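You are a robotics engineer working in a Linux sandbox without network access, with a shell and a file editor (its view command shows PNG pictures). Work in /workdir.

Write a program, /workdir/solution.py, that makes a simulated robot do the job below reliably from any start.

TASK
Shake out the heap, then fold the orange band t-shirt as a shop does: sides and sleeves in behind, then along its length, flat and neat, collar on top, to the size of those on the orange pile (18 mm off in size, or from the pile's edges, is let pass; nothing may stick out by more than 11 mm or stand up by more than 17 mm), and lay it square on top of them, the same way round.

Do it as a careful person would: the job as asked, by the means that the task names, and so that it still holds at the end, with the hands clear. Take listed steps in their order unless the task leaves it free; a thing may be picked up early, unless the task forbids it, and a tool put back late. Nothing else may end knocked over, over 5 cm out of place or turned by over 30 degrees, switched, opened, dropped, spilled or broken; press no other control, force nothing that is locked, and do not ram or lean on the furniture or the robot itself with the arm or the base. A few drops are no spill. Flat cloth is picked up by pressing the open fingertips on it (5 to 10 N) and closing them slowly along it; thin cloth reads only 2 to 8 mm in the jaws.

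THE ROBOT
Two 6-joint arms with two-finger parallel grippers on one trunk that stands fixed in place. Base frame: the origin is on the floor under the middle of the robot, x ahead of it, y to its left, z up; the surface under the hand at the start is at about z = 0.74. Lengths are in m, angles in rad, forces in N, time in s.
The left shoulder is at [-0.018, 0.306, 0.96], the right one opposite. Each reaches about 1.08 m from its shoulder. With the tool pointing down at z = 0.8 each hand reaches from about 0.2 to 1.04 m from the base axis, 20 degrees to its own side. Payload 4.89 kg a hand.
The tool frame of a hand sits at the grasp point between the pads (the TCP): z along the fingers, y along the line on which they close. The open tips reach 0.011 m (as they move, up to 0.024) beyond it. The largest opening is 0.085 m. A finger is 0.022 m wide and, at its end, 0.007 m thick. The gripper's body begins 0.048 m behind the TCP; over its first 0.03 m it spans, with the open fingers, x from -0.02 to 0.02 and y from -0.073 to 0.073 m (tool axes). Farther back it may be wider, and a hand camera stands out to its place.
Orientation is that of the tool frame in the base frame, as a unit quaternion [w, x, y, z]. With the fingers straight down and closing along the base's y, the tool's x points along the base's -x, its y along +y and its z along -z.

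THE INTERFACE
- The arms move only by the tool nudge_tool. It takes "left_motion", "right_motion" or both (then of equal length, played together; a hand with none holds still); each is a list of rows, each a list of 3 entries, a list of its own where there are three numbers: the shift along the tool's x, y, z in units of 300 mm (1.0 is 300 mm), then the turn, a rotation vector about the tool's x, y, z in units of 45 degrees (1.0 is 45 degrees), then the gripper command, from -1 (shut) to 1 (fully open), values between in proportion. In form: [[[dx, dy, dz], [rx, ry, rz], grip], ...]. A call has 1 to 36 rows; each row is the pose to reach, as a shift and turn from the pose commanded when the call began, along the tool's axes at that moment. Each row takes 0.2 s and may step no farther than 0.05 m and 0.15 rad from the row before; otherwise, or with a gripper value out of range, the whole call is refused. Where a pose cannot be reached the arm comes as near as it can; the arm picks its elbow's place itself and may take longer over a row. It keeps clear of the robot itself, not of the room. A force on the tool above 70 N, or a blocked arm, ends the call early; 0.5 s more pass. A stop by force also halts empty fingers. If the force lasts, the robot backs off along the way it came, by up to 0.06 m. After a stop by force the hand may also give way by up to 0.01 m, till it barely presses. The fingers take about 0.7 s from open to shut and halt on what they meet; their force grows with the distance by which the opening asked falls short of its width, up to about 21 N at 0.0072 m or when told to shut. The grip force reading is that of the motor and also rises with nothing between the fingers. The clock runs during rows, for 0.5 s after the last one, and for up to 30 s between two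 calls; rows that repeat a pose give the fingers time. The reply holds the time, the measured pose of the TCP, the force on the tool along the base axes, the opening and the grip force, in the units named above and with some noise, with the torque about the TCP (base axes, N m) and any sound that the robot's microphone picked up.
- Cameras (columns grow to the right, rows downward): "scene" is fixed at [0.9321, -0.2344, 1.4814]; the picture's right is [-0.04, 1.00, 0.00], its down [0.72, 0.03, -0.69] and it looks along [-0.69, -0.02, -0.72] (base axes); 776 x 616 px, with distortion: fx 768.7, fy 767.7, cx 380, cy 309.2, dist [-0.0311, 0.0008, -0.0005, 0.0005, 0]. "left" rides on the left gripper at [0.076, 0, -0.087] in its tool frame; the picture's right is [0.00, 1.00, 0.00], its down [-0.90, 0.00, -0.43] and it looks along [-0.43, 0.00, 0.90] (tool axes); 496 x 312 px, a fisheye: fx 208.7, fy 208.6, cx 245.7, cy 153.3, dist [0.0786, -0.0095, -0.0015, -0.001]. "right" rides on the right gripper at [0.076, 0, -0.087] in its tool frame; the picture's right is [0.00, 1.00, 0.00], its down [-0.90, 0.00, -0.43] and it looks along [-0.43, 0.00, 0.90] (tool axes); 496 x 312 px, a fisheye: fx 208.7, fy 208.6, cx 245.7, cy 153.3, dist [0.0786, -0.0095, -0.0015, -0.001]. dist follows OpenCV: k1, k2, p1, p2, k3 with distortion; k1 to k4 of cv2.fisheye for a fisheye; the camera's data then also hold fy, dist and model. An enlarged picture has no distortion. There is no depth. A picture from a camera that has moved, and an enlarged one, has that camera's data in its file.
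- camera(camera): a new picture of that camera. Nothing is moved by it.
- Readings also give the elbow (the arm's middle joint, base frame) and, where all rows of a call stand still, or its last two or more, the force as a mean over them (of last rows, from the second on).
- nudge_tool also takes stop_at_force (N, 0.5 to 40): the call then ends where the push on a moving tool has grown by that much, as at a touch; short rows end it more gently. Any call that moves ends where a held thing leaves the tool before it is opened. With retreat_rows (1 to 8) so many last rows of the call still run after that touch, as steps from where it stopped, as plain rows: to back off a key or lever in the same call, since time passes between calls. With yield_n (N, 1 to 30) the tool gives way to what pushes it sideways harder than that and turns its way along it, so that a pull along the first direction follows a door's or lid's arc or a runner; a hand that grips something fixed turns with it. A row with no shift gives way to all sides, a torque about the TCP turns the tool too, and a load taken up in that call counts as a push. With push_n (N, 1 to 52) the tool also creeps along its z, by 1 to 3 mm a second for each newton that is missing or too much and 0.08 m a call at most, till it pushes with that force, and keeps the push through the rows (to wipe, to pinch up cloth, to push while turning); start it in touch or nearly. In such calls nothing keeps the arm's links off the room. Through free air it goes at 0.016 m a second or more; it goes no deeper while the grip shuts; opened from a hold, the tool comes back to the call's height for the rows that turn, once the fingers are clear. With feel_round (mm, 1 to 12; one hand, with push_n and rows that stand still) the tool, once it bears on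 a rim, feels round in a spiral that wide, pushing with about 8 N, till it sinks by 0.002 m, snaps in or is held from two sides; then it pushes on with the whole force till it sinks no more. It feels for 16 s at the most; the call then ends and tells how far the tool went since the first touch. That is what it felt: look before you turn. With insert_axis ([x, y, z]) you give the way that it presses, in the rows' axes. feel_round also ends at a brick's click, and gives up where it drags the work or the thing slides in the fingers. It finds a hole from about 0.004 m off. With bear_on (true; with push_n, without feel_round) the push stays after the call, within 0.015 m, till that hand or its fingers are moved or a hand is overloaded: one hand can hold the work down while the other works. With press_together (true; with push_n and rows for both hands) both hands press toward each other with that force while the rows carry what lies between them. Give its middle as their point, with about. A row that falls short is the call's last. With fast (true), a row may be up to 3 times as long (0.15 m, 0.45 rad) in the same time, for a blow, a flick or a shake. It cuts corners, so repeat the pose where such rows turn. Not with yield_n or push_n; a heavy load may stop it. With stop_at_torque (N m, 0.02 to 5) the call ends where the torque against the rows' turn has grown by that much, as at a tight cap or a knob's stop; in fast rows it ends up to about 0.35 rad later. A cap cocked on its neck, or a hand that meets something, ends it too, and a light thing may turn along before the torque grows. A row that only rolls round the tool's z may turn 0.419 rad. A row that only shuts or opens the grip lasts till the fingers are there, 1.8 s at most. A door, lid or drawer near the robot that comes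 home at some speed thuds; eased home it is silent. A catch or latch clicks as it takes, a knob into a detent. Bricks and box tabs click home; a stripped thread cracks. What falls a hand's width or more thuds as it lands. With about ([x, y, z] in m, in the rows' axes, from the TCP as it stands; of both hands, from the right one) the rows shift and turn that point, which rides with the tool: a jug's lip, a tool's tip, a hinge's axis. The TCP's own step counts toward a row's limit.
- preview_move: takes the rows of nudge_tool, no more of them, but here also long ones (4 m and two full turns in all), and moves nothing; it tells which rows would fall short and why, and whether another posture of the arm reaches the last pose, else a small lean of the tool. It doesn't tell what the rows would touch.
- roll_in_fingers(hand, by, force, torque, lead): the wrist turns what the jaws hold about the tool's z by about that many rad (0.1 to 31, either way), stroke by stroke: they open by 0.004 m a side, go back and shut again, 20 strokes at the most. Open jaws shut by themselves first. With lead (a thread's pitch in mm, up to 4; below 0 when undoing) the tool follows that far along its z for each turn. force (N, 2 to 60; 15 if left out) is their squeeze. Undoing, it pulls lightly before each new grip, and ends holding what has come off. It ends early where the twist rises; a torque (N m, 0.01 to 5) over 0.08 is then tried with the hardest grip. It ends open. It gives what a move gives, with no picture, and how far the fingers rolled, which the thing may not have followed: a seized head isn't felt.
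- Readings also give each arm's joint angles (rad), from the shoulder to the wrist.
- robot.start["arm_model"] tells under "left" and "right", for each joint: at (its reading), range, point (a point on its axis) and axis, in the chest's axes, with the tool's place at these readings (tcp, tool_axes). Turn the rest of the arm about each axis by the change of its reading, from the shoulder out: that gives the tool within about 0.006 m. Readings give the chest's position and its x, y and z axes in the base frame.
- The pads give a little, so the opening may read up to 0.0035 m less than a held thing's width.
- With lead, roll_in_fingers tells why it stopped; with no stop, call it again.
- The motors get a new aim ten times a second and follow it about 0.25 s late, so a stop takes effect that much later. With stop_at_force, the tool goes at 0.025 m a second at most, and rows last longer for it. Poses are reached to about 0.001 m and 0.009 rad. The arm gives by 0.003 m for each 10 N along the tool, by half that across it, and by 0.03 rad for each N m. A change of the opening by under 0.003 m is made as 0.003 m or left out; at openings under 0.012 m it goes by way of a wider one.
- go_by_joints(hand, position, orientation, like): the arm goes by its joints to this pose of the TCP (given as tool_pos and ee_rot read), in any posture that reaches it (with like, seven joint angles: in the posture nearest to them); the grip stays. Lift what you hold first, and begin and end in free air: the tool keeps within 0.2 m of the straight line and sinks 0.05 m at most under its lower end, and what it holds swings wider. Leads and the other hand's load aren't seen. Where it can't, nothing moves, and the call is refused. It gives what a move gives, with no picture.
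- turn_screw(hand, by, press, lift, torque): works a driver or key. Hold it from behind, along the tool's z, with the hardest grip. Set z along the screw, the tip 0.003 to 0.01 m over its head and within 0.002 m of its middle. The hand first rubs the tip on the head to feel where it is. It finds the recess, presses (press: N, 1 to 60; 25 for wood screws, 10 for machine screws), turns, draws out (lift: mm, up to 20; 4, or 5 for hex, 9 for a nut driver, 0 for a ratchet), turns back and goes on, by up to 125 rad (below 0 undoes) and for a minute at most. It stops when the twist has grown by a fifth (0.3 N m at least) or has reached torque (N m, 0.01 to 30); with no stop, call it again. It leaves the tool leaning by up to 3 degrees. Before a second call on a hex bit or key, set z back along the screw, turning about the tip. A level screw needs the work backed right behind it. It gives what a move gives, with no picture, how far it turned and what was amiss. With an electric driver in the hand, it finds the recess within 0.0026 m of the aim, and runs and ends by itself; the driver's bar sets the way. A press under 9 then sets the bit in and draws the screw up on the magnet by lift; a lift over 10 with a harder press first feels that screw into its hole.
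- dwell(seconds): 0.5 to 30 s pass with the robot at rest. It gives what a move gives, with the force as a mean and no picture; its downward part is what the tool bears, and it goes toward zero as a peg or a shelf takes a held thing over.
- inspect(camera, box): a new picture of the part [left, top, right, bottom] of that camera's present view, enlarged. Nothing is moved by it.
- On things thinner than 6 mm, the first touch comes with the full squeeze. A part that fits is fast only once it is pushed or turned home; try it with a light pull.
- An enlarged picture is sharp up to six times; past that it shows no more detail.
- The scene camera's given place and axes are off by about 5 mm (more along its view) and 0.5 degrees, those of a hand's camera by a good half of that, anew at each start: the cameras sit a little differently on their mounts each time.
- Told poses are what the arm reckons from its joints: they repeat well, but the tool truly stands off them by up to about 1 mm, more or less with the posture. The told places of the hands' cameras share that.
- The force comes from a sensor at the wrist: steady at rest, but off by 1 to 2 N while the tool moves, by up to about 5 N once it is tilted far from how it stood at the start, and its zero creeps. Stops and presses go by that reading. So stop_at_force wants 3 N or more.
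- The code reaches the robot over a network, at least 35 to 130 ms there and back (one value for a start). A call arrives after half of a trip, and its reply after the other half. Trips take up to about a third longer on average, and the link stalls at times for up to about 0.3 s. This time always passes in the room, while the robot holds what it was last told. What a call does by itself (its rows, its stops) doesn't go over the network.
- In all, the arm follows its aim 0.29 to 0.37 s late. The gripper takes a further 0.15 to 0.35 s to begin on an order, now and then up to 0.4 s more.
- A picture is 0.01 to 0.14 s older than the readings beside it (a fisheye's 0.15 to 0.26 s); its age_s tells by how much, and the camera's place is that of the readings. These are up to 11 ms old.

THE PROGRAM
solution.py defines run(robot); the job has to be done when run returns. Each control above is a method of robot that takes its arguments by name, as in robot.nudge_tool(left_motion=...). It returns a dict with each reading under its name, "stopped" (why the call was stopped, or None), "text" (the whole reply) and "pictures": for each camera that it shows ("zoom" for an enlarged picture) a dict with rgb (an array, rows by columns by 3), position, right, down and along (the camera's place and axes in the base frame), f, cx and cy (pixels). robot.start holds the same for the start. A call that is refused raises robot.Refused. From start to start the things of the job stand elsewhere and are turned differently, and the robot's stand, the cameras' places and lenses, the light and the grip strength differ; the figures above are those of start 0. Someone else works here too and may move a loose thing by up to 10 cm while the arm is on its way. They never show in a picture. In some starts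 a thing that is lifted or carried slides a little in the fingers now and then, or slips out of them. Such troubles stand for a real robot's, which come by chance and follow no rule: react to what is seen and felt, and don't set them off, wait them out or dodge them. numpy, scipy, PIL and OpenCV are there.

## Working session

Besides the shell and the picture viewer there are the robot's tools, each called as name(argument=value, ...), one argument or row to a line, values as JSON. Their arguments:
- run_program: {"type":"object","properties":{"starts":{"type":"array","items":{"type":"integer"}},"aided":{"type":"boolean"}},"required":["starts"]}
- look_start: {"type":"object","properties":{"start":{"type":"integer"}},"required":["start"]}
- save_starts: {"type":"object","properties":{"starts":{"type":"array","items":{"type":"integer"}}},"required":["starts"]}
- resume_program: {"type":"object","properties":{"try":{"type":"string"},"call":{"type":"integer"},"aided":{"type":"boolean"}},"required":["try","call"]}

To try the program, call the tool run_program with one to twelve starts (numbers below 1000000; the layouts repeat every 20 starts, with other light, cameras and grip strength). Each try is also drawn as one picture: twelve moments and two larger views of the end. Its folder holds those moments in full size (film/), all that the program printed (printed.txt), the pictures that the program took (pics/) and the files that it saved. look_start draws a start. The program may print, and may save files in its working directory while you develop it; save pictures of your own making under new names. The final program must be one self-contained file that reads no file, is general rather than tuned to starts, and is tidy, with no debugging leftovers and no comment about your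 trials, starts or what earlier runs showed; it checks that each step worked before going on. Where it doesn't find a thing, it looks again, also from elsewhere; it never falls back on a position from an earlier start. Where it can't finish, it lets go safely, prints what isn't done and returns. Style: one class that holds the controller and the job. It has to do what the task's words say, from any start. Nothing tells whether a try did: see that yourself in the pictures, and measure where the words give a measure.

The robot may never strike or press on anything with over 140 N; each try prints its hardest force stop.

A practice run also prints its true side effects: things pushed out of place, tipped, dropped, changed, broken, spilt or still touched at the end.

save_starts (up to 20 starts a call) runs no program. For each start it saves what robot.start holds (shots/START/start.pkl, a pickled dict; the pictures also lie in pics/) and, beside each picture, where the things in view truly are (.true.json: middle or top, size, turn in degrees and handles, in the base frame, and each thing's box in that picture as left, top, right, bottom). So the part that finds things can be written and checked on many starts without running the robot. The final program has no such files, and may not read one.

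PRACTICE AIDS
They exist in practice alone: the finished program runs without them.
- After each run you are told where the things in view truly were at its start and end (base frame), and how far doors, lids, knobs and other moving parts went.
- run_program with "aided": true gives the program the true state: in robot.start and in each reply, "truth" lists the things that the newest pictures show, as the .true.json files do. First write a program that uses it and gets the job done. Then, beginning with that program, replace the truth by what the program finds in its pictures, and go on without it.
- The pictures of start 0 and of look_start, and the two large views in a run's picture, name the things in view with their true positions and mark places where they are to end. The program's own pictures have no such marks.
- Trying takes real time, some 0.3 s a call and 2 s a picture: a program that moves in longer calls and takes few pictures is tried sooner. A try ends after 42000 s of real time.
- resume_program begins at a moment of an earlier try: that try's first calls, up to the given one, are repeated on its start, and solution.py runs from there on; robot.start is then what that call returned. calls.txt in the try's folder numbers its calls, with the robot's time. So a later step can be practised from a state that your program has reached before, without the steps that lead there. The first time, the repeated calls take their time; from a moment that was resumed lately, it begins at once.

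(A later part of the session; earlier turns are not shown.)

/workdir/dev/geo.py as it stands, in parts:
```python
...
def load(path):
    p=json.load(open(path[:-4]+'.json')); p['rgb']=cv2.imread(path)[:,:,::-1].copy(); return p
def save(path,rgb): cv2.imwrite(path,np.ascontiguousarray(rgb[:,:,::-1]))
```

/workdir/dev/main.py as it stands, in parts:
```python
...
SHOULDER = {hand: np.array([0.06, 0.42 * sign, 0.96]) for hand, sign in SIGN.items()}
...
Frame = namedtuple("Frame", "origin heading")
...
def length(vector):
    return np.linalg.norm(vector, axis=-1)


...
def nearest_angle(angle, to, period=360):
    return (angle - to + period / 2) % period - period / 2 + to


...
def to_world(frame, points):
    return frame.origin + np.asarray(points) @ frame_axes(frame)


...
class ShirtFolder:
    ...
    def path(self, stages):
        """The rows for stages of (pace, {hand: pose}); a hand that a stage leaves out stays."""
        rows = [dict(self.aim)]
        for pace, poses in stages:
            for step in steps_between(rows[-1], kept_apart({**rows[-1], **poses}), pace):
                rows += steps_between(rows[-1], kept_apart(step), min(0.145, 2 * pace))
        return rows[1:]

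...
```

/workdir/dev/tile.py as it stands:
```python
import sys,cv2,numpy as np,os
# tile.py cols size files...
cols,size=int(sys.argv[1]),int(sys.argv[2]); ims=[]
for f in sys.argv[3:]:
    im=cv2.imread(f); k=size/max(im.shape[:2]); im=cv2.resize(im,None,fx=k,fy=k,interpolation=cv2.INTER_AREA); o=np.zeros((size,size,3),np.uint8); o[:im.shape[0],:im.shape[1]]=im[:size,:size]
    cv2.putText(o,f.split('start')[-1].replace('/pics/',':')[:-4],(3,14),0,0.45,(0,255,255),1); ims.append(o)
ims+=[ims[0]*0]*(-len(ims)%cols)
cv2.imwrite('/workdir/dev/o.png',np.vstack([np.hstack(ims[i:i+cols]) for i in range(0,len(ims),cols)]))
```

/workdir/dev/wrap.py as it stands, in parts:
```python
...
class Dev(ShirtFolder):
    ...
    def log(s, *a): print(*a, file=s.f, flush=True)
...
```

```bash
cd /workdir && python3 dev/crop.py 012 fold_length 4 0.15 0.17 0.012 0.0008; cat runs/012_start330/log.txt | cut -c1-260 | tail -60
```

```text
    hem [ 0.514 -0.168] 342 down [127.0, 104.0, 20.0]
#41 [2682] t=68.2 prev can_pinch<take_two(8)  
#42 [2746] t=72.1 nudg pinch<pinch_pair(8)  l [0.565,-0.016,0.766] F[-0.7,-0.6,0.7] w0.044 | r [0.475,-0.312,0.766] F[0.4,0.1,0.6] w0.0443
#43 [2869] t=74.9 nudg pinch<pinch_pair(7)  l [0.582,-0.023,0.766] F[-1.0,0.4,3.7] w0.0027 | r [0.492,-0.318,0.766] F[-0.7,0.6,4.2] w0.0027
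#44 [2959] t=77.4 nudg hang<lay_by_hem(8)  l [0.539,-0.101,1.285] F[0.0,0.3,-0.3] w0.0019 | r [0.739,-0.338,1.284] F[0.3,0.9,-0.1] w0.0024
#45 [3007] t=79.2 nudg hang<lay_by_hem(6) STOP l [0.528,-0.088,1.284] F[1.2,-2.0,-1.0] w0.0019 | r [0.75,-0.352,1.284] F[-0.9,1.8,0.1] w0.0024
    ! ["stopped in row 3 (right hand): the force on the tool changed by as much as was asked; the commanded pose now lies on the row's line, as far along as the tool got"]
#46 [3462] t=85.4 nudg lay_by_hem<regrip(27)  l [0.499,-0.037,0.771] F[0.6,-1.2,0.1] w0.0019 | r [0.84,-0.041,0.77] F[-1.0,-0.4,1.5] w0.0024
#47 [3597] t=88.0 nudg let_go<lay_by_hem(6)  l [0.499,-0.007,0.798] F[-0.5,-0.4,0.0] w0.0456 | r [0.84,-0.011,0.798] F[0.1,0.2,-0.4] w0.0451
#48 [3606] t=89.9 nudg hover<survey(6)  l [0.501,0.201,1.01] F[-0.2,-0.1,0.0] w0.0853 | r [0.66,-0.26,1.28] F[0.2,0.7,-0.1] w0.0853
#49 [3607] t=89.9 insp picture<picture(0)  
#50 [3609] t=89.9 insp picture<picture(0)  
    == 4 lay_by_hem pic 50 0.1695 {"own_corners": [[0.501,-0.03,0.748],[0.839,-0.015,0.745],[0.926,-0.356,0.747],[0.455,-0.387,0.75]],"neck": [0.707,-0.495,0.742],"lies_open": 0.93,"top_z": 0.768,"corners": [[0.495,-0.027,0.742],[0.456,-0.4,0.755],[0.932,-0.36
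    hem [ 0.673 -0.024] 272 down [14.0, 34.0, 13.0]
#51 [3632] t=93.0 nudg pinch<turn_over(8)  l [0.842,-0.035,0.765] F[-0.9,0.0,0.5] w0.0408 | r [0.927,-0.362,0.766] F[0.7,0.3,0.7] w0.04
#52 [3712] t=95.2 nudg pinch<turn_over(7)  l [0.828,-0.036,0.766] F[0.9,-0.9,3.9] w0.0032 | r [0.913,-0.361,0.767] F[2.2,0.3,4.2] w0.0027
#53 [3835] t=98.1 nudg turn_over<fold_side(11)  l [0.727,-0.04,0.775] F[0.6,1.8,2.1] w0.0027 | r [0.668,-0.371,0.78] F[0.0,0.4,0.5] w0.0027
#54 [3904] t=100.8 nudg let_go<fold_side(6)  l [0.706,-0.04,0.812] F[0.5,1.3,2.7] w0.0456 | r [0.647,-0.372,0.817] F[-0.4,0.7,-0.6] w0.0456
#55 [3909] t=102.8 nudg hover<survey(6)  l [0.5,0.2,1.01] F[-0.2,-1.3,-0.7] w0.0848 | r [0.66,-0.26,1.28] F[0.4,0.5,-0.3] w0.0848
#56 [3911] t=102.8 insp picture<picture(0)  
#57 [3913] t=102.8 insp picture<picture(0)  
    == 5 fold_side pic 57 0.1368 {"own_corners": [[0.509,-0.023,0.748],[0.726,-0.022,0.753],[0.667,-0.367,0.754],[0.454,-0.383,0.75]],"neck": [0.708,-0.493,0.742],"lies_open": 0.76,"top_z": 0.782,"corners": [[0.503,-0.02,0.742],[0.456,-0.396,0.756],[0.762,-0.5
#58 [3934] t=105.5 nudg pinch<turn_over(8)  l [0.509,-0.043,0.766] F[0.3,-0.7,1.8] w0.0405 | r [0.445,-0.383,0.767] F[0.0,0.3,0.5] w0.0405
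#59 [4054] t=107.6 nudg pinch<turn_over(7)  l [0.526,-0.042,0.766] F[-1.3,-0.8,3.1] w0.0024 | r [0.461,-0.382,0.766] F[-0.9,-0.1,3.5] w0.0024
#60 [4410] t=110.5 nudg turn_over<fold_side(11)  l [0.628,-0.037,0.776] F[-1.4,-2.3,-1.8] w0.0024 | r [0.722,-0.369,0.782] F[0.9,-0.2,0.3] w0.0024
#61 [4653] t=113.1 nudg let_go<fold_side(6)  l [0.648,-0.036,0.812] F[-1.0,-2.0,-1.7] w0.0448 | r [0.743,-0.369,0.82] F[0.9,0.5,-0.3] w0.0451
#62 [4662] t=115.0 nudg hover<survey(6)  l [0.5,0.2,1.009] F[-0.4,-1.0,-0.6] w0.0848 | r [0.66,-0.26,1.28] F[0.5,0.1,-0.2] w0.0848
#63 [4664] t=115.0 insp picture<picture(0)  
#64 [4667] t=115.0 insp picture<picture(0)  
    == 6 fold_side pic 64 0.1017 {"own_corners": [[0.645,-0.016,0.755],[0.721,-0.022,0.751],[0.663,-0.365,0.748],[0.712,-0.376,0.755]],"neck": [0.704,-0.49,0.742],"lies_open": 0.56,"top_z": 0.781,"corners": [[0.571,-0.015,0.748],[0.601,-0.47,0.757],[0.761,-0.5
#65 [4730] t=117.6 nudg pinch<turn_over(8)  l [0.586,-0.016,0.768] F[1.4,0.3,1.5] w0.0443 | r [0.766,-0.012,0.767] F[0.7,-0.1,0.6] w0.0435
#66 [5026] t=120.4 nudg pinch<turn_over(7)  l [0.586,-0.031,0.768] F[0.4,1.7,3.3] w0.0041 | r [0.767,-0.027,0.768] F[0.6,0.9,2.7] w0.0035
#67 [5427] t=124.2 nudg turn_over<fold_length(14)  l [0.6,-0.468,0.786] F[1.6,1.2,2.4] w0.0035 | r [0.786,-0.466,0.785] F[0.6,0.0,1.2] w0.0035
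#68 [5660] t=126.7 nudg let_go<fold_length(6)  l [0.601,-0.489,0.826] F[2.3,2.4,2.1] w0.0448 | r [0.786,-0.488,0.813] F[0.7,0.3,-0.3] w0.0448
#69 [5669] t=129.9 nudg hover<survey(7)  l [0.5,0.2,1.01] F[0.2,-0.4,1.0] w0.0848 | r [0.661,-0.26,1.28] F[0.4,0.0,-0.2] w0.0848
#70 [5673] t=129.9 insp picture<picture(0)  
#71 [5675] t=129.9 insp picture<picture(0)  
    == 7 fold_length pic 71 0.0503 {"own_corners": [[0.663,-0.522,0.743],[0.753,-0.497,0.743],[0.663,-0.359,0.747],[0.715,-0.369,0.752]],"neck": [0.706,-0.481,0.742],"lies_open": 0.29,"top_z": 0.776,"corners": [[0.581,-0.283,0.752],[0.612,-0.523,0.749],[0.804,
    CHECK FAILED the folded shirt is not the size of the pile
#72 [5680] t=131.8 nudg hover<look_down(4)  l [0.501,0.2,1.01] F[0.0,-0.3,0.3] w0.0848 | r [0.54,-0.647,1.199] F[0.6,0.6,0.4] w0.0848
#73 [5681] t=131.8 insp picture<picture(0)  
    pile [-3.  1.] -0.3 [0.206 0.229] shift [-0.0001 -0.001   0.    ]
#74 [5686] t=133.5 nudg hover<stack(4)  l [0.5,0.201,1.01] F[-0.1,-0.3,0.4] w0.0848 | r [0.66,-0.26,1.05] F[0.0,0.6,0.0] w0.0848
#75 [5722] t=135.8 nudg pinch<pinch_pair(8)  l [0.596,-0.285,0.768] F[1.0,1.4,3.2] w0.0516 | r [0.788,-0.269,0.767] F[0.6,-0.1,3.0] w0.0521
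#76 [5833] t=138.0 nudg pinch<pinch_pair(7)  l [0.596,-0.301,0.771] F[0.8,1.5,4.0] w0.0081 | r [0.789,-0.285,0.77] F[-0.6,1.7,5.8] w0.0073
#77 [6168] t=144.7 nudg stack<stack(25)  l [0.659,-0.419,1.053] F[0.2,-1.4,-0.8] w0.0073 | r [0.637,-0.619,1.052] F[0.8,1.2,0.0] w0.0065
#78 [6172] t=144.7 insp scene<still_holding(0)  
    held {"name": "orange band t-shirt","centre": [0.652,-0.518,0.946],"corners": [[0.597,-0.616,0.823],[0.655,-0.624,0.997],[0.697,-0.411,0.867],[0.636,-0.417,0.824]],"top_z": 1.059,"own_corners": [[0.66,-0.453,0.808],[0.634,-0.582,0.816],[0.663,-0.492,0.94],
#79 [6355] t=148.5 nudg stack<stack(15)  l [0.394,-0.537,0.817] F[0.2,-2.6,-0.6] w0.0073 | r [0.349,-0.734,0.815] F[1.0,1.6,0.6] w0.0065
#80 [6362] t=148.5 insp scene<still_holding(0)  
    held {"name": "orange band t-shirt","centre": [0.449,-0.63,0.794],"corners": [[0.376,-0.537,0.788],[0.347,-0.743,0.809],[0.567,-0.717,0.794],[0.565,-0.524,0.769]],"top_z": 0.824,"own_corners": [[0.577,-0.555,0.787],[0.558,-0.683,0.788],[0.457,-0.605,0.797]
#81 [6498] t=151.2 nudg let_go<stack(6)  l [0.363,-0.536,0.845] F[-0.9,-2.6,-3.0] w0.0505 | r [0.321,-0.731,0.853] F[-0.4,0.5,-0.1] w0.05
#82 [6516] t=152.5 nudg stack<stack(2)  l [0.426,-0.526,0.899] F[-1.3,-2.3,-2.6] w0.0505 | r [0.391,-0.72,0.914] F[-0.1,0.4,0.3] w0.05
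    ! ['left hand out of reach, approached as far as the arm can: row 2 (row 2: joint 3 at its end (1 is at the shoulder); short by 0.009 m and 0.0 rad)']
#83 [6526] t=156.3 nudg hover<look_down(7)  l [0.493,0.2,1.002] F[-0.4,-1.0,0.6] w0.0853 | r [0.539,-0.65,1.2] F[0.0,0.5,0.1] w0.0853
#84 [6529] t=156.3 insp picture<picture(0)  
    == P stack pic 84 0.0507 {"own_corners": [[0.578,-0.554,0.786],[0.559,-0.683,0.787],[0.458,-0.604,0.797],[0.463,-0.646,0.792]],"neck": [0.569,-0.645,0.783],"lies_open": 0.28,"top_z": 0.82,"corners": [[0.361,-0.532,0.801],[0.338,-0.735,0.796],[0.568,-0.717,
    RESULT [[104, -111], [-101, -117], [-63, 111], [130, 92]] top 0.039 neck [  9. 106.]
#85 [6535] t=159.3 nudg oblique<stack(5)  l [0.492,0.201,1.002] F[-1.0,-1.0,-0.1] w0.0853 | r [0.463,-0.472,0.885] F[0.0,0.3,-0.2] w0.0853
#86 [6538] t=159.3 insp picture<picture(0)  
```

View /workdir/dev/o.png

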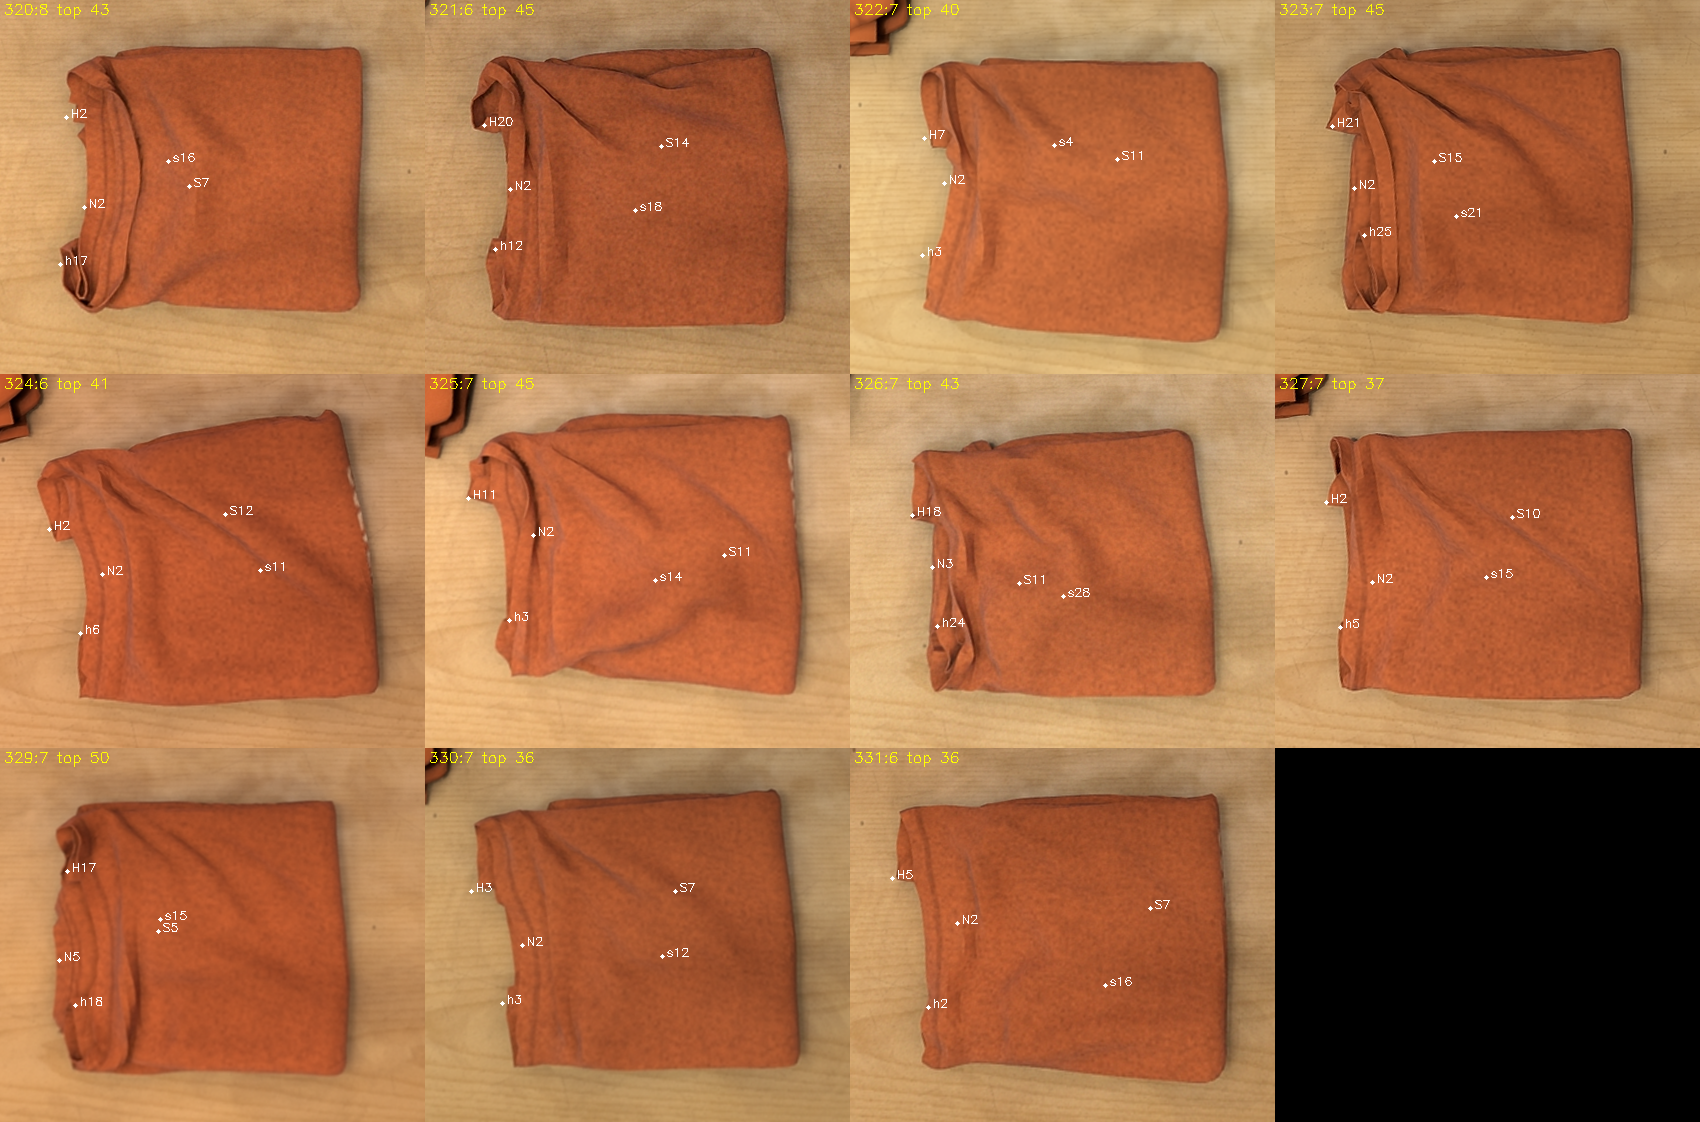

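```bash
cd /workdir && cat dev/kin.py; cat > dev/t15.py <<'E'
import sys,json,glob,numpy as np
sys.path.insert(0,'/workdir/dev')
import main as M
for i in range(20):
    P=[]
    for f in glob.glob(f'/workdir/shots/{i}/pics/*true.json'):
        for t in json.load(open(f))['things']:
            if 'folded' in t['name'] and t['centre'][2]>0.76: p=t
    F=M.Frame(np.array(p['centre'][:2]),p['yaw']+90)
    d=[M.length(M.to_world(F,(0.088,v))-M.SHOULDER['left'][:2]) for v in (-0.10,0,0.115)]
    print(i,np.round(F.origin,3),round(M.nearest_angle(F.heading,0)),np.round(d,3))
print(p)
E
python3 dev/t15.py; python3 dev/tile.py 4 440 runs/012_start{330,321,331,327}/v_{h1,h2,top}.png
```

```text
import numpy as np
from scipy.spatial.transform import Rotation as Rot
SIDE={'left':1,'right':-1}
RANGE=np.array([[-2.967,2.967],[-1.658,1.955],[0.035,2.862],[-1.152,4.765],[-2.967,2.967],[-3.054,3.054]])
def ik(h,p,R):
    """joint angles (6) and link points; None when out of reach"""
    s=SIDE[h]; base=np.array([0.06,0.42*s,0.96]); z=R[:,2]; w=np.asarray(p)-0.242*z-base
    r=np.hypot(w[0],w[1])
    if r<0.14: return None
    az=np.arctan2(w[1],w[0])+s*np.arcsin(0.134/r)
    d=np.array([np.cos(az),np.sin(az),0]); n=np.array([-d[1],d[0],0])
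    a=np.cross(z,n); 
    if np.linalg.norm(a)<1e-6: return None
    a/=np.linalg.norm(a)
    v=w-0.1*a; u,hh=v@d,v[2]; L=np.hypot(u,hh)
    c=(L*L-0.425**2-0.392**2)/(2*0.425*0.392)
    if abs(c)>1: return None
    q3=np.arccos(c); q2=np.arctan2(u,hh)-np.arctan2(0.392*np.sin(q3),0.425+0.392*np.cos(q3))
    q4=(q2+q3+np.pi/2-np.arctan2(a@d,a[2]))
    q4=(q4+1.3)%(2*np.pi)-1.3
    q5=np.arccos(np.clip(-s*(z@n),-1,1))
    q6=-s*np.arctan2(R[:,1]@a,-R[:,0]@a)
    el=base+0.425*(np.sin(q2)*d+np.cos(q2)*np.array([0,0,1]))
    pts=dict(base=base,sh=base-s*0.138*n,el1=el-s*0.138*n,el2=el-s*0.007*n,w1=base+u*d+[0,0,hh]-s*0.007*n,w2=base+v,w3=base+w,tcp=np.asarray(p))
    return np.array([-s*az,q2,q3,q4,q5,q6]),pts
def segdist(a,b,c,d):
    t=np.linspace(0,1,9)[:,None]; P=a+t*(b-a); e=d-c
    u=np.clip((P-c)@e/(e@e+1e-12),0,1)[:,None]
    return np.linalg.norm(P-(c+u*e),axis=1).min()
def caps(h,p,R):
    r=ik(h,p,R)
    if r is None: return None
    k=r[1]; z=R[:,2]; p=np.asarray(p)
    return [(k['base']-[0,0,0.16],k['base'],0.065),(k['base'],k['sh'],0.062),(k['sh'],k['el1'],0.058),(k['el1'],k['el2'],0.06),(k['el2'],k['w1'],0.045),(k['w1'],k['w2'],0.045),(k['w2'],k['w3'],0.045),(k['w3']-0.03*z,p-0.07*z,0.048),
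            (p-0.07*z-0.04*R[:,1],p-0.07*z+0.04*R[:,1],0.025),(p-0.1*z,p-0.1*z+0.08*R[:,0],0.022)]
def clearance(pl,Rl,pr,Rr):
    A,B=caps('left',pl,Rl),caps('right',pr,Rr)
    if A is None or B is None: return -1
    return min(segdist(a,b,c,d)-r-q for a,b,r in A[4:] for c,d,q in B)if True else 0
0 [ 0.42  -0.708] 0 [1.072 1.101 1.143]
1 [ 0.45  -0.665] 7 [1.048 1.067 1.1  ]
2 [ 0.438 -0.624] 0 [0.996 1.028 1.076]
3 [ 0.45  -0.651] 17 [1.051 1.052 1.065]
4 [ 0.48  -0.649] 11 [1.047 1.062 1.091]
5 [ 0.482 -0.614] -12 [0.988 1.045 1.118]
6 [ 0.476 -0.624] -20 [0.992 1.06  1.144]
7 [ 0.44  -0.639] 4 [1.016 1.041 1.08 ]
8 [ 0.446 -0.633] -16 [0.992 1.052 1.128]
9 [ 0.429 -0.683] -6 [1.043 1.084 1.139]
10 [ 0.463 -0.645] -5 [1.017 1.06  1.118]
11 [ 0.449 -0.678] 0 [1.051 1.082 1.129]
12 [ 0.434 -0.639] -14 [0.995 1.051 1.122]
13 [ 0.487 -0.629] 22 [1.049 1.045 1.051]
14 [ 0.459 -0.664] -7 [1.032 1.078 1.138]
15 [ 0.488 -0.634] 15 [1.042 1.05  1.072]
16 [ 0.456 -0.632] -5 [1.003 1.045 1.104]
17 [ 0.439 -0.64 ] -16 [0.996 1.055 1.131]
18 [ 0.498 -0.625] 19 [1.043 1.045 1.06 ]
19 [ 0.48  -0.634] 19 [1.046 1.047 1.059]
{'name': 'folded orange t-shirt', 'centre': [0.48, -0.634, 0.771], 'size': [0.215, 0.244, 0.021], 'yaw': -71.0, 'tilt': 0, 'foot_top_z': [0.761, 0.781], 'box': [-8, 54, 74, 169]}[ WARN:0@0.233] global loadsave.cpp:275 findDecoder imread_('runs/012_start327/v_top.png'): can't open/read file: check file path/integrity
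Traceback (most recent call last):
  File "/workdir/dev/tile.py", line 5, in <module>
    im=cv2.imread(f); k=size/max(im.shape[:2]); im=cv2.resize(im,None,fx=k,fy=k,interpolation=cv2.INTER_AREA); o=np.zeros((size,size,3),np.uint8); o[:im.shape[0],:im.shape[1]]=im[:size,:size]
                                 ^^^^^^^^
AttributeError: 'NoneType' object has no attribute 'shape'
```

View /workdir/dev/o.png

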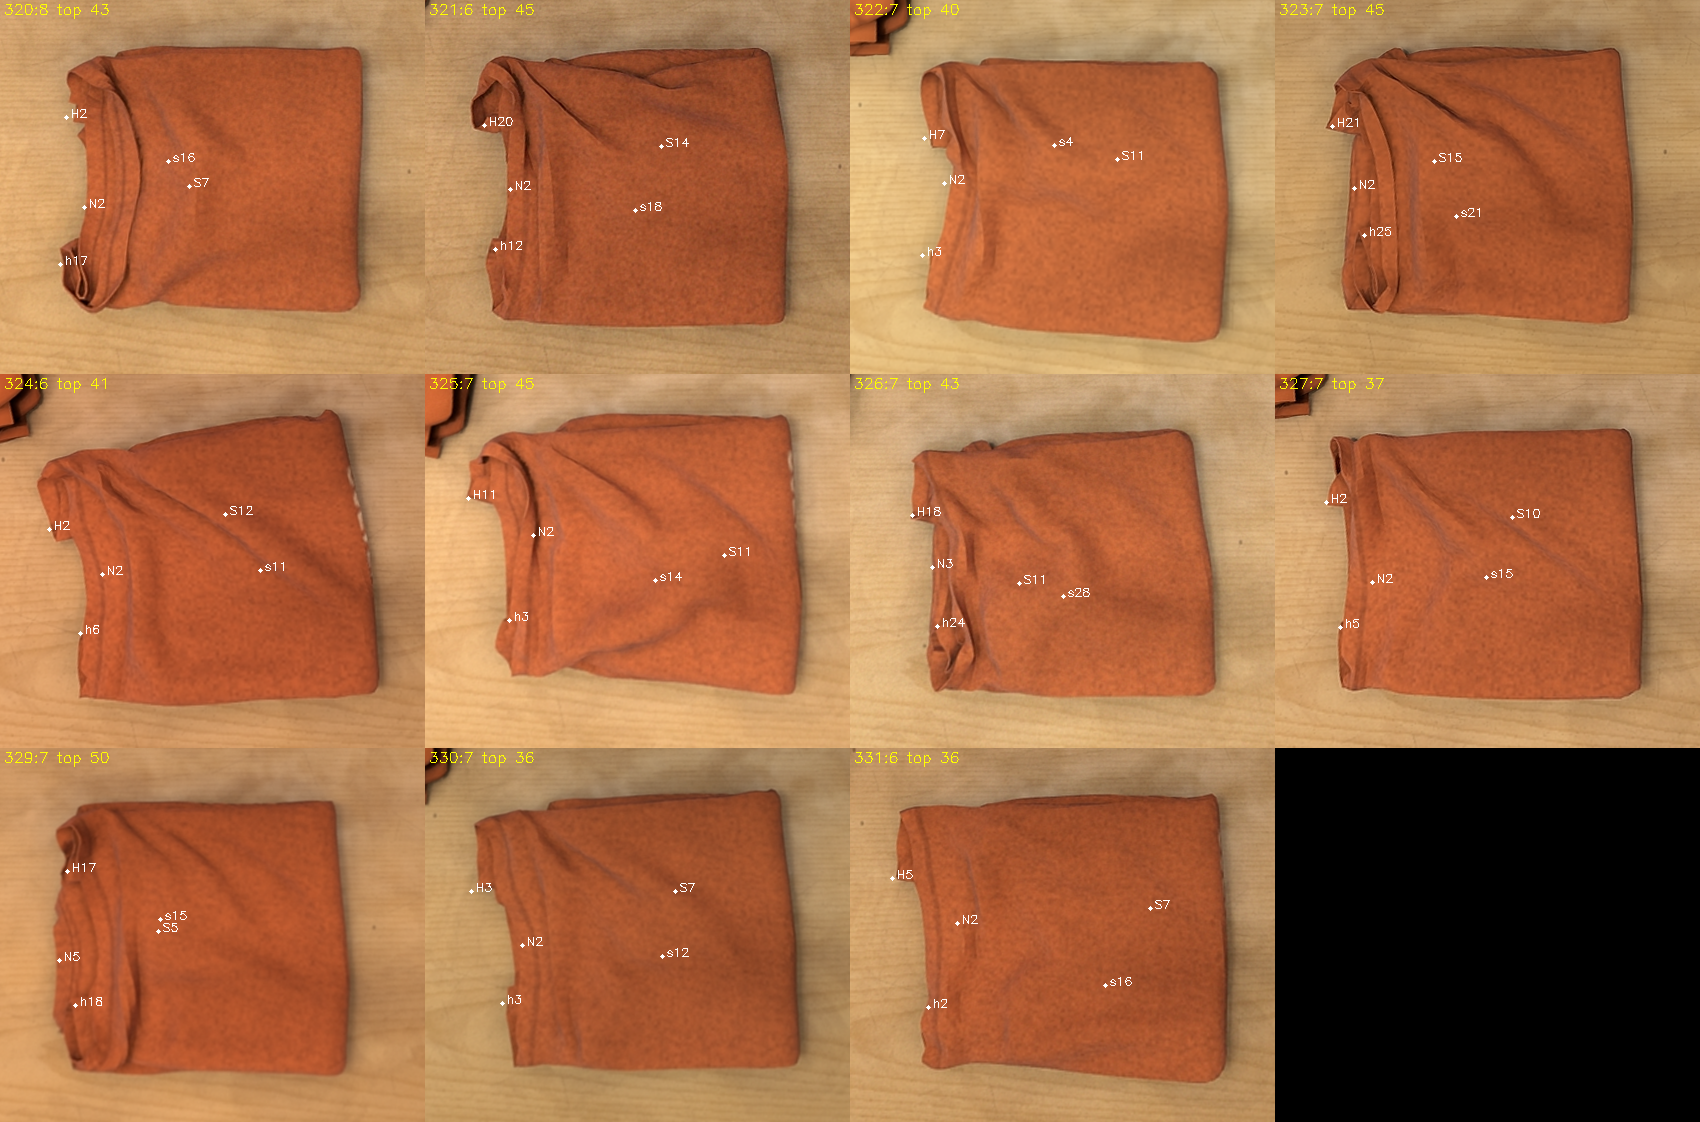

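```bash
cd /workdir && ls runs/012_start*/v_top.png; python3 dev/tile.py 4 420 runs/012_start{330,321,331}/v_{h1,h2,top,o90}.png
```

```text
runs/012_start320/v_top.png
runs/012_start321/v_top.png
runs/012_start326/v_top.png
runs/012_start329/v_top.png
runs/012_start330/v_top.png
runs/012_start331/v_top.png
```

View /workdir/dev/o.png

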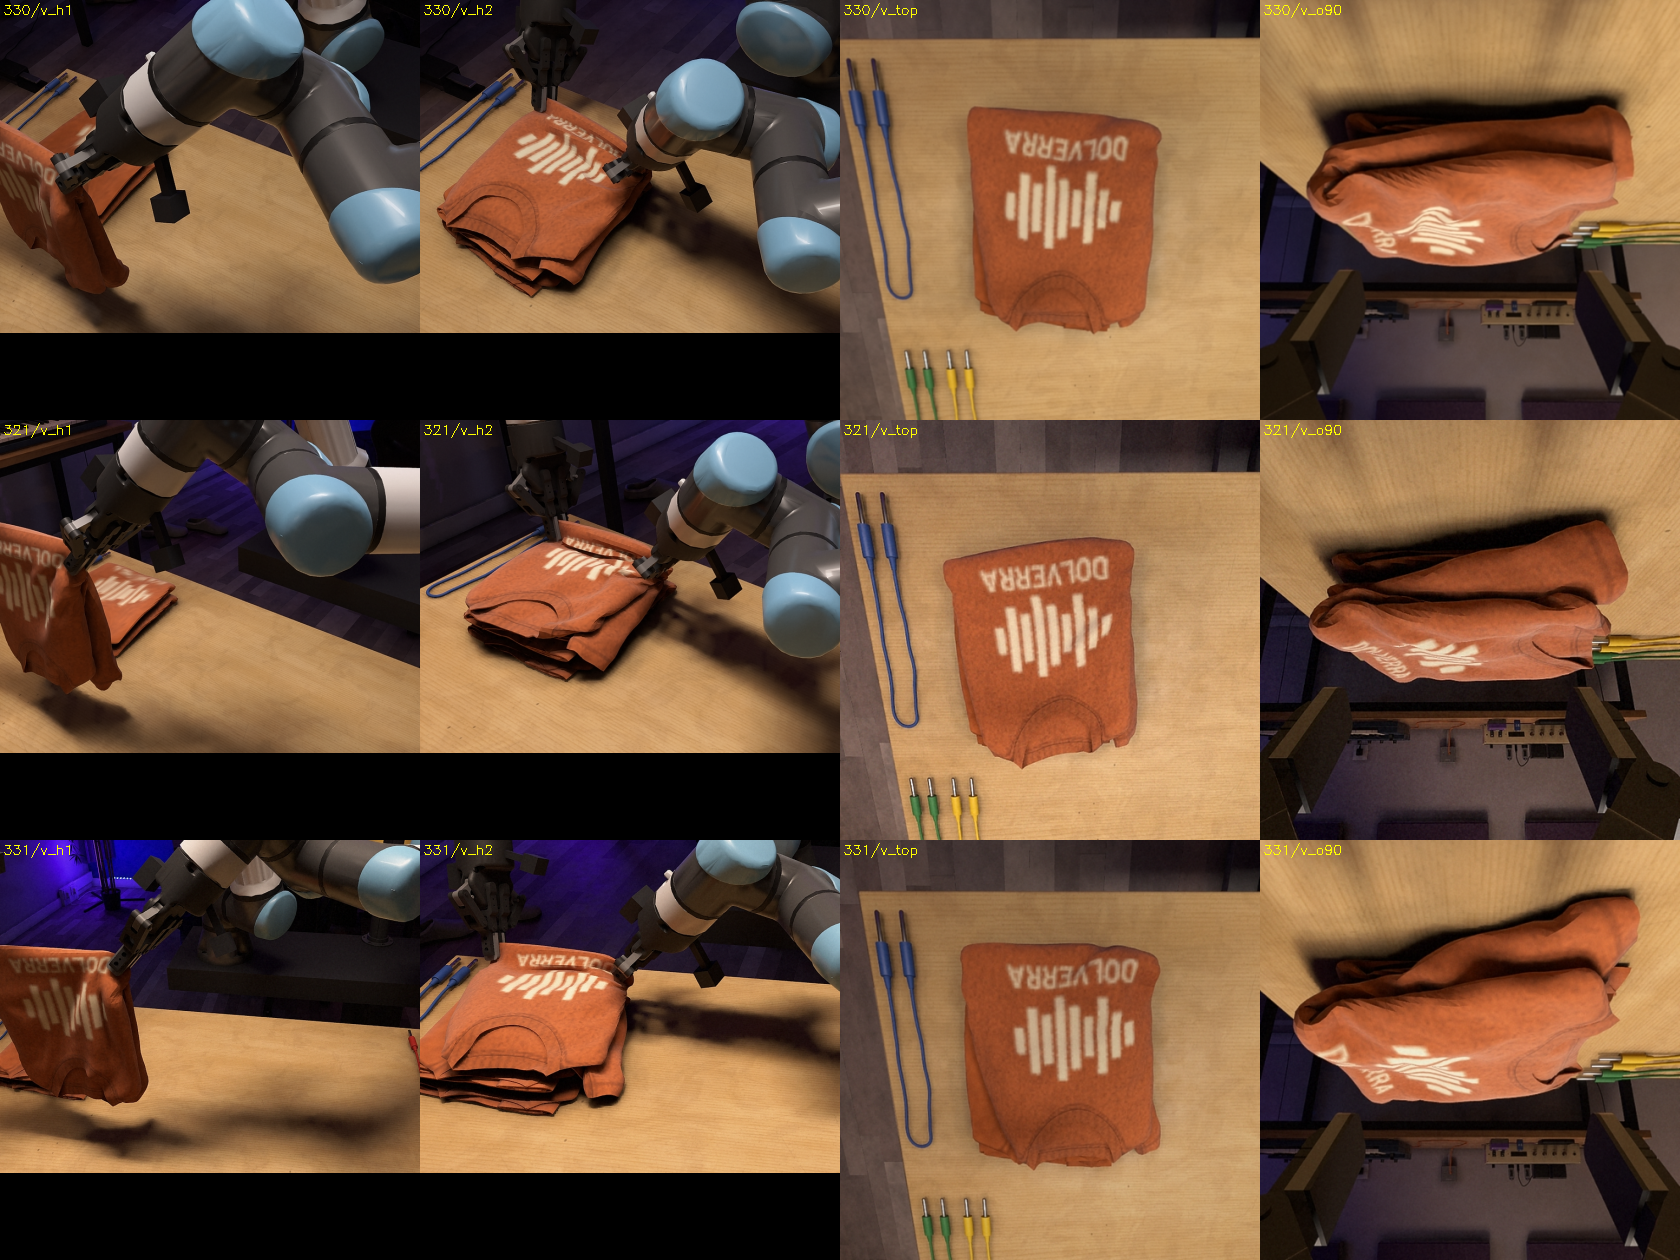

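```bash
cd /workdir && python3 dev/crop.py 012 fold_side 3 0.135 0.28 0.006 0.001
```

```text
(no output)
```

View /workdir/dev/o.png

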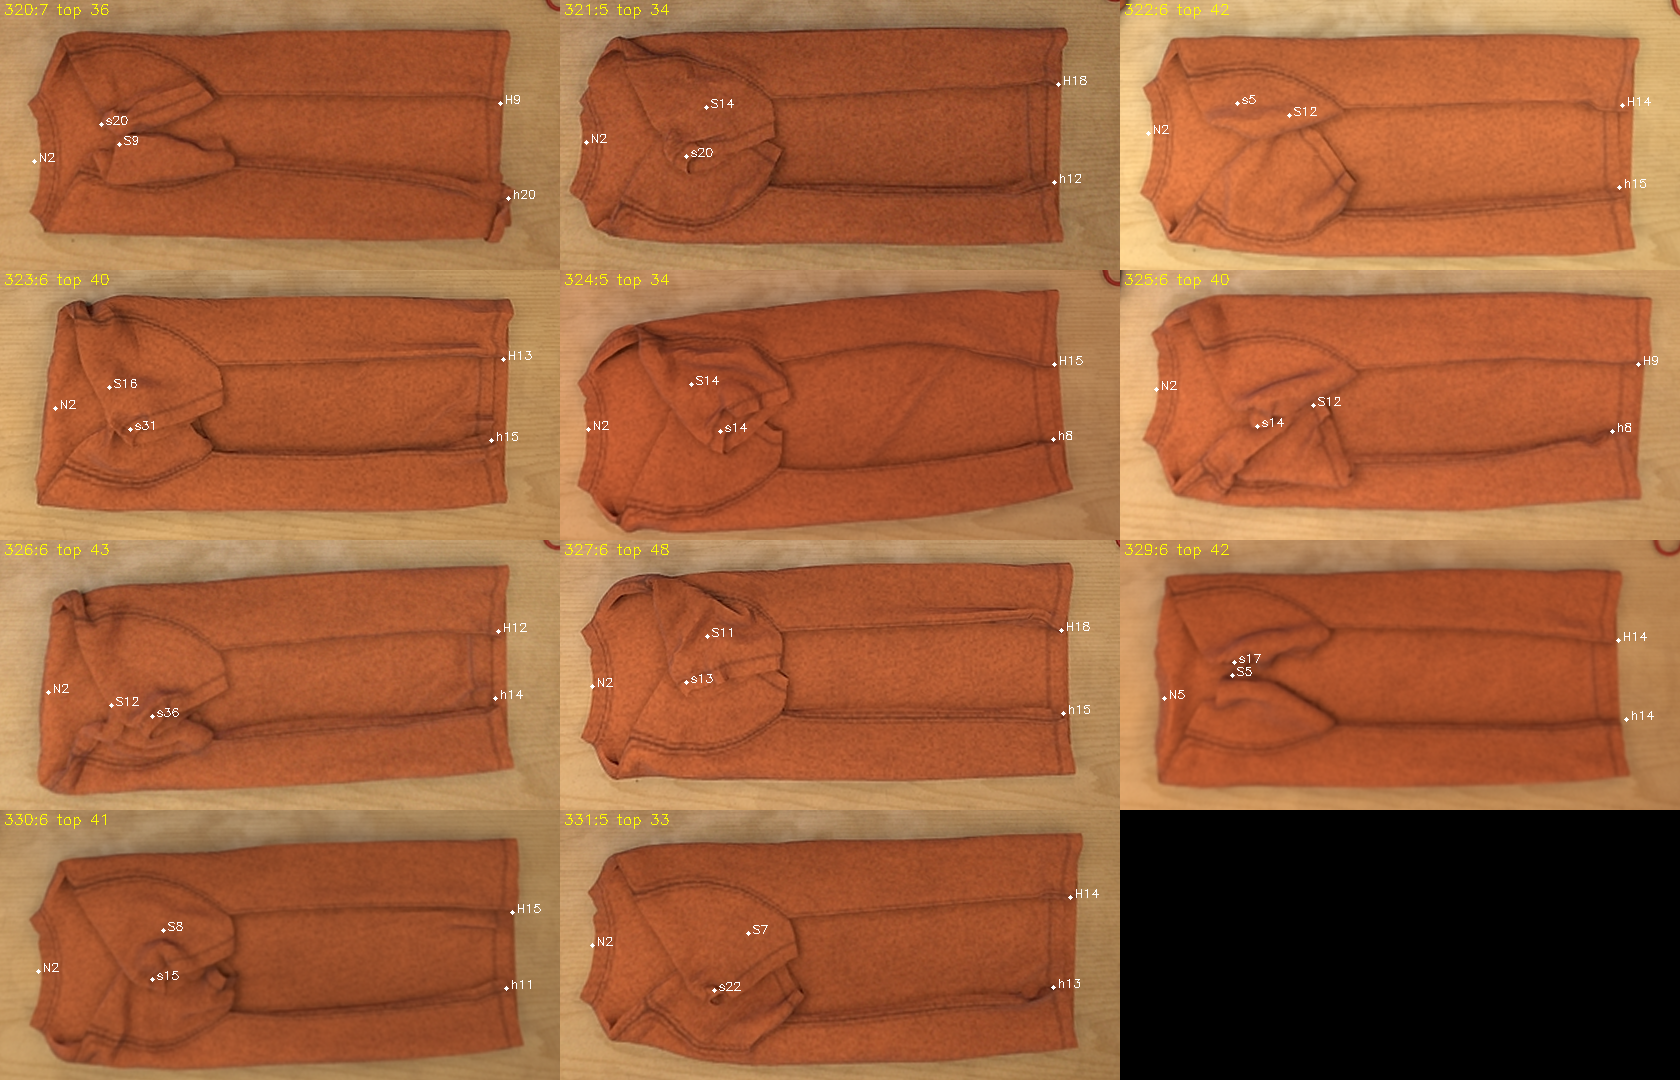

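```bash
cd /workdir && ls runs/012_start330/pics | head -30; python3 dev/tile.py 3 560 runs/012_start330/pics/*_zoom.png >/dev/null; python3 - <<'E'
import cv2,glob,numpy as np
a=sorted(glob.glob('/workdir/runs/012_start330/pics/*_zoom.png'))[1]
b=sorted(glob.glob('/workdir/runs/012_start321/pics/*_zoom.png'))[1]
ims=[cv2.resize(cv2.imread(f)[90:400,90:400],(560,560),interpolation=cv2.INTER_CUBIC) for f in (a,b)]
s=cv2.imread('/workdir/start0/pics/000_right.png'); print(s.shape)
f=cv2.imread('/workdir/runs/012_start321/film/03_'+[x for x in __import__('os').listdir('/workdir/runs/012_start321/film') if x.startswith('03')][0][3:]); print(f.shape)
k=560/f.shape[0]; ims.append(cv2.resize(f,None,fx=k,fy=k)[:560])
cv2.imwrite('/workdir/dev/o.png',np.hstack(ims))
E
```

```text
000_left.json
000_left.png
000_right.json
000_right.png
000_scene.json
000_scene.png
002_zoom.json
002_zoom.png
004_zoom.json
004_zoom.png
008_zoom.json
008_zoom.png
012_zoom.json
012_zoom.png
013_zoom.json
013_zoom.png
023_zoom.json
023_zoom.png
024_zoom.json
024_zoom.png
036_zoom.json
036_zoom.png
037_zoom.json
037_zoom.png
049_zoom.json
049_zoom.png
050_zoom.json
050_zoom.png
062_zoom.json
062_zoom.png
(312, 496, 3)
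(400, 640, 3)
```

View /workdir/dev/o.png

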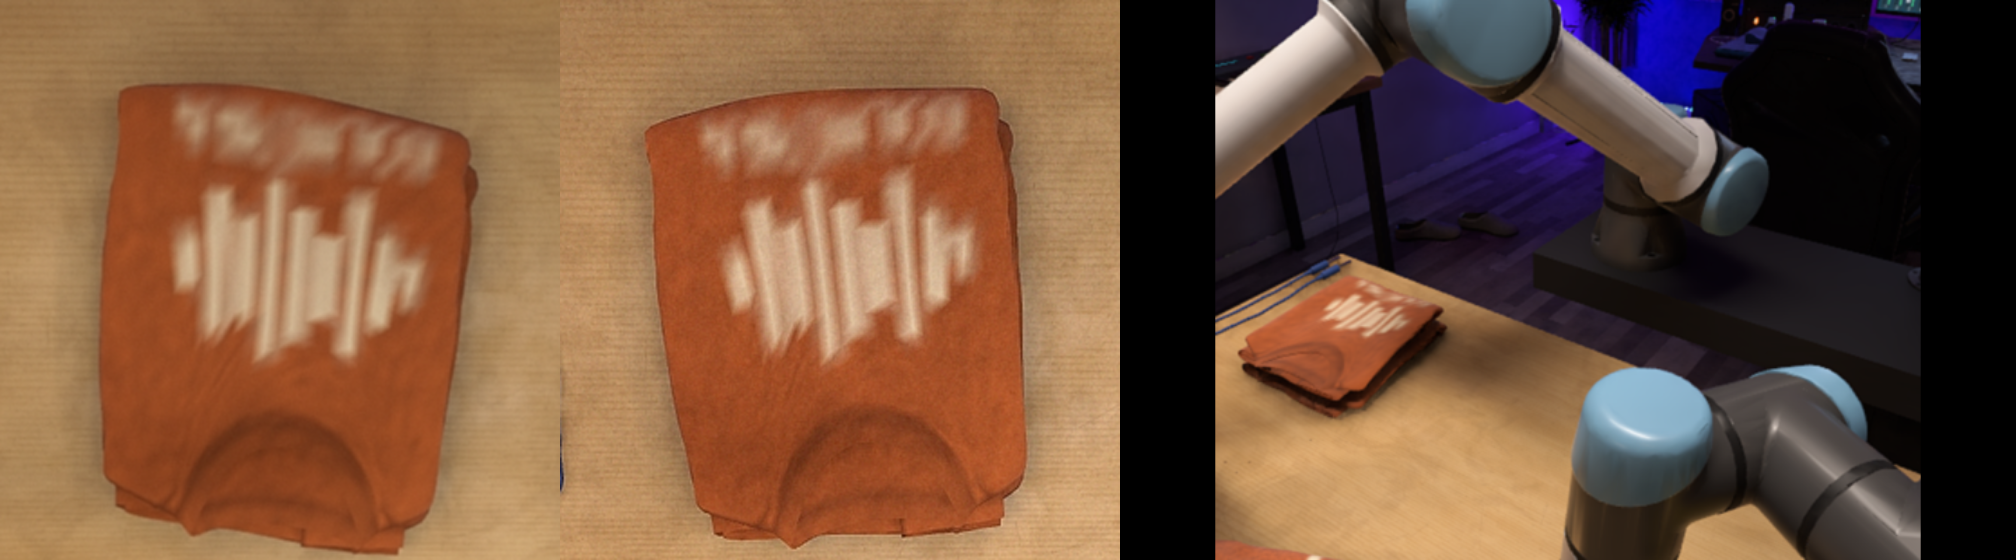

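```bash
cd /workdir && cat > dev/tips.py <<'E'
import sys,cv2,numpy as np,glob,json
sys.path.insert(0,'/workdir/dev')
from geo import load,save
def fine(p,c,h,hx,cell):
    lens=np.array([[p["f"],0,p["cx"]],[0,p["f"],p["cy"]],[0,0,1]]); axes=np.array([p["right"],p["down"],p["along"]])
    corner=np.array([c[0]-hx,c[1]-hx,0.74+h])-p["position"]; plane=np.column_stack([(0,cell,0),(cell,0,0),corner])
    return cv2.warpPerspective(p["rgb"],lens@axes@plane,(int(2*hx/cell),)*2,flags=cv2.INTER_CUBIC|cv2.WARP_INVERSE_MAP)
out=[]
for k in sys.argv[2:]:
    d=f'/workdir/runs/{sys.argv[1]}_start{k}'; pics=sorted(glob.glob(d+'/pics/*_zoom.png')); i=-1
    for l in open(d+'/log.txt'):
        if l[0]=='#' and ' insp ' in l: i+=1
        if l.startswith('    ==') and l.split()[2]=='lay_by_hem': last=pics[i],json.loads(l[l.index('{'):])
    f,T=last
    for j,p in enumerate(T['own_corners']):
        im=fine(load(f),p,0.008,0.06,0.0006); cv2.putText(im,f"{k} {'HhSs'[j]}{1000*(p[2]-.74):.0f} top{1000*(T['top_z']-.74):.0f}",(3,14),0,0.45,(255,255,255),1); out.append(im)
save('/workdir/dev/o.png',np.vstack([np.hstack(out[i:i+8]) for i in range(0,len(out),8)]))
E
python3 dev/tips.py 012 321 324 327 330 331 323
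```

```text
(no output)
```

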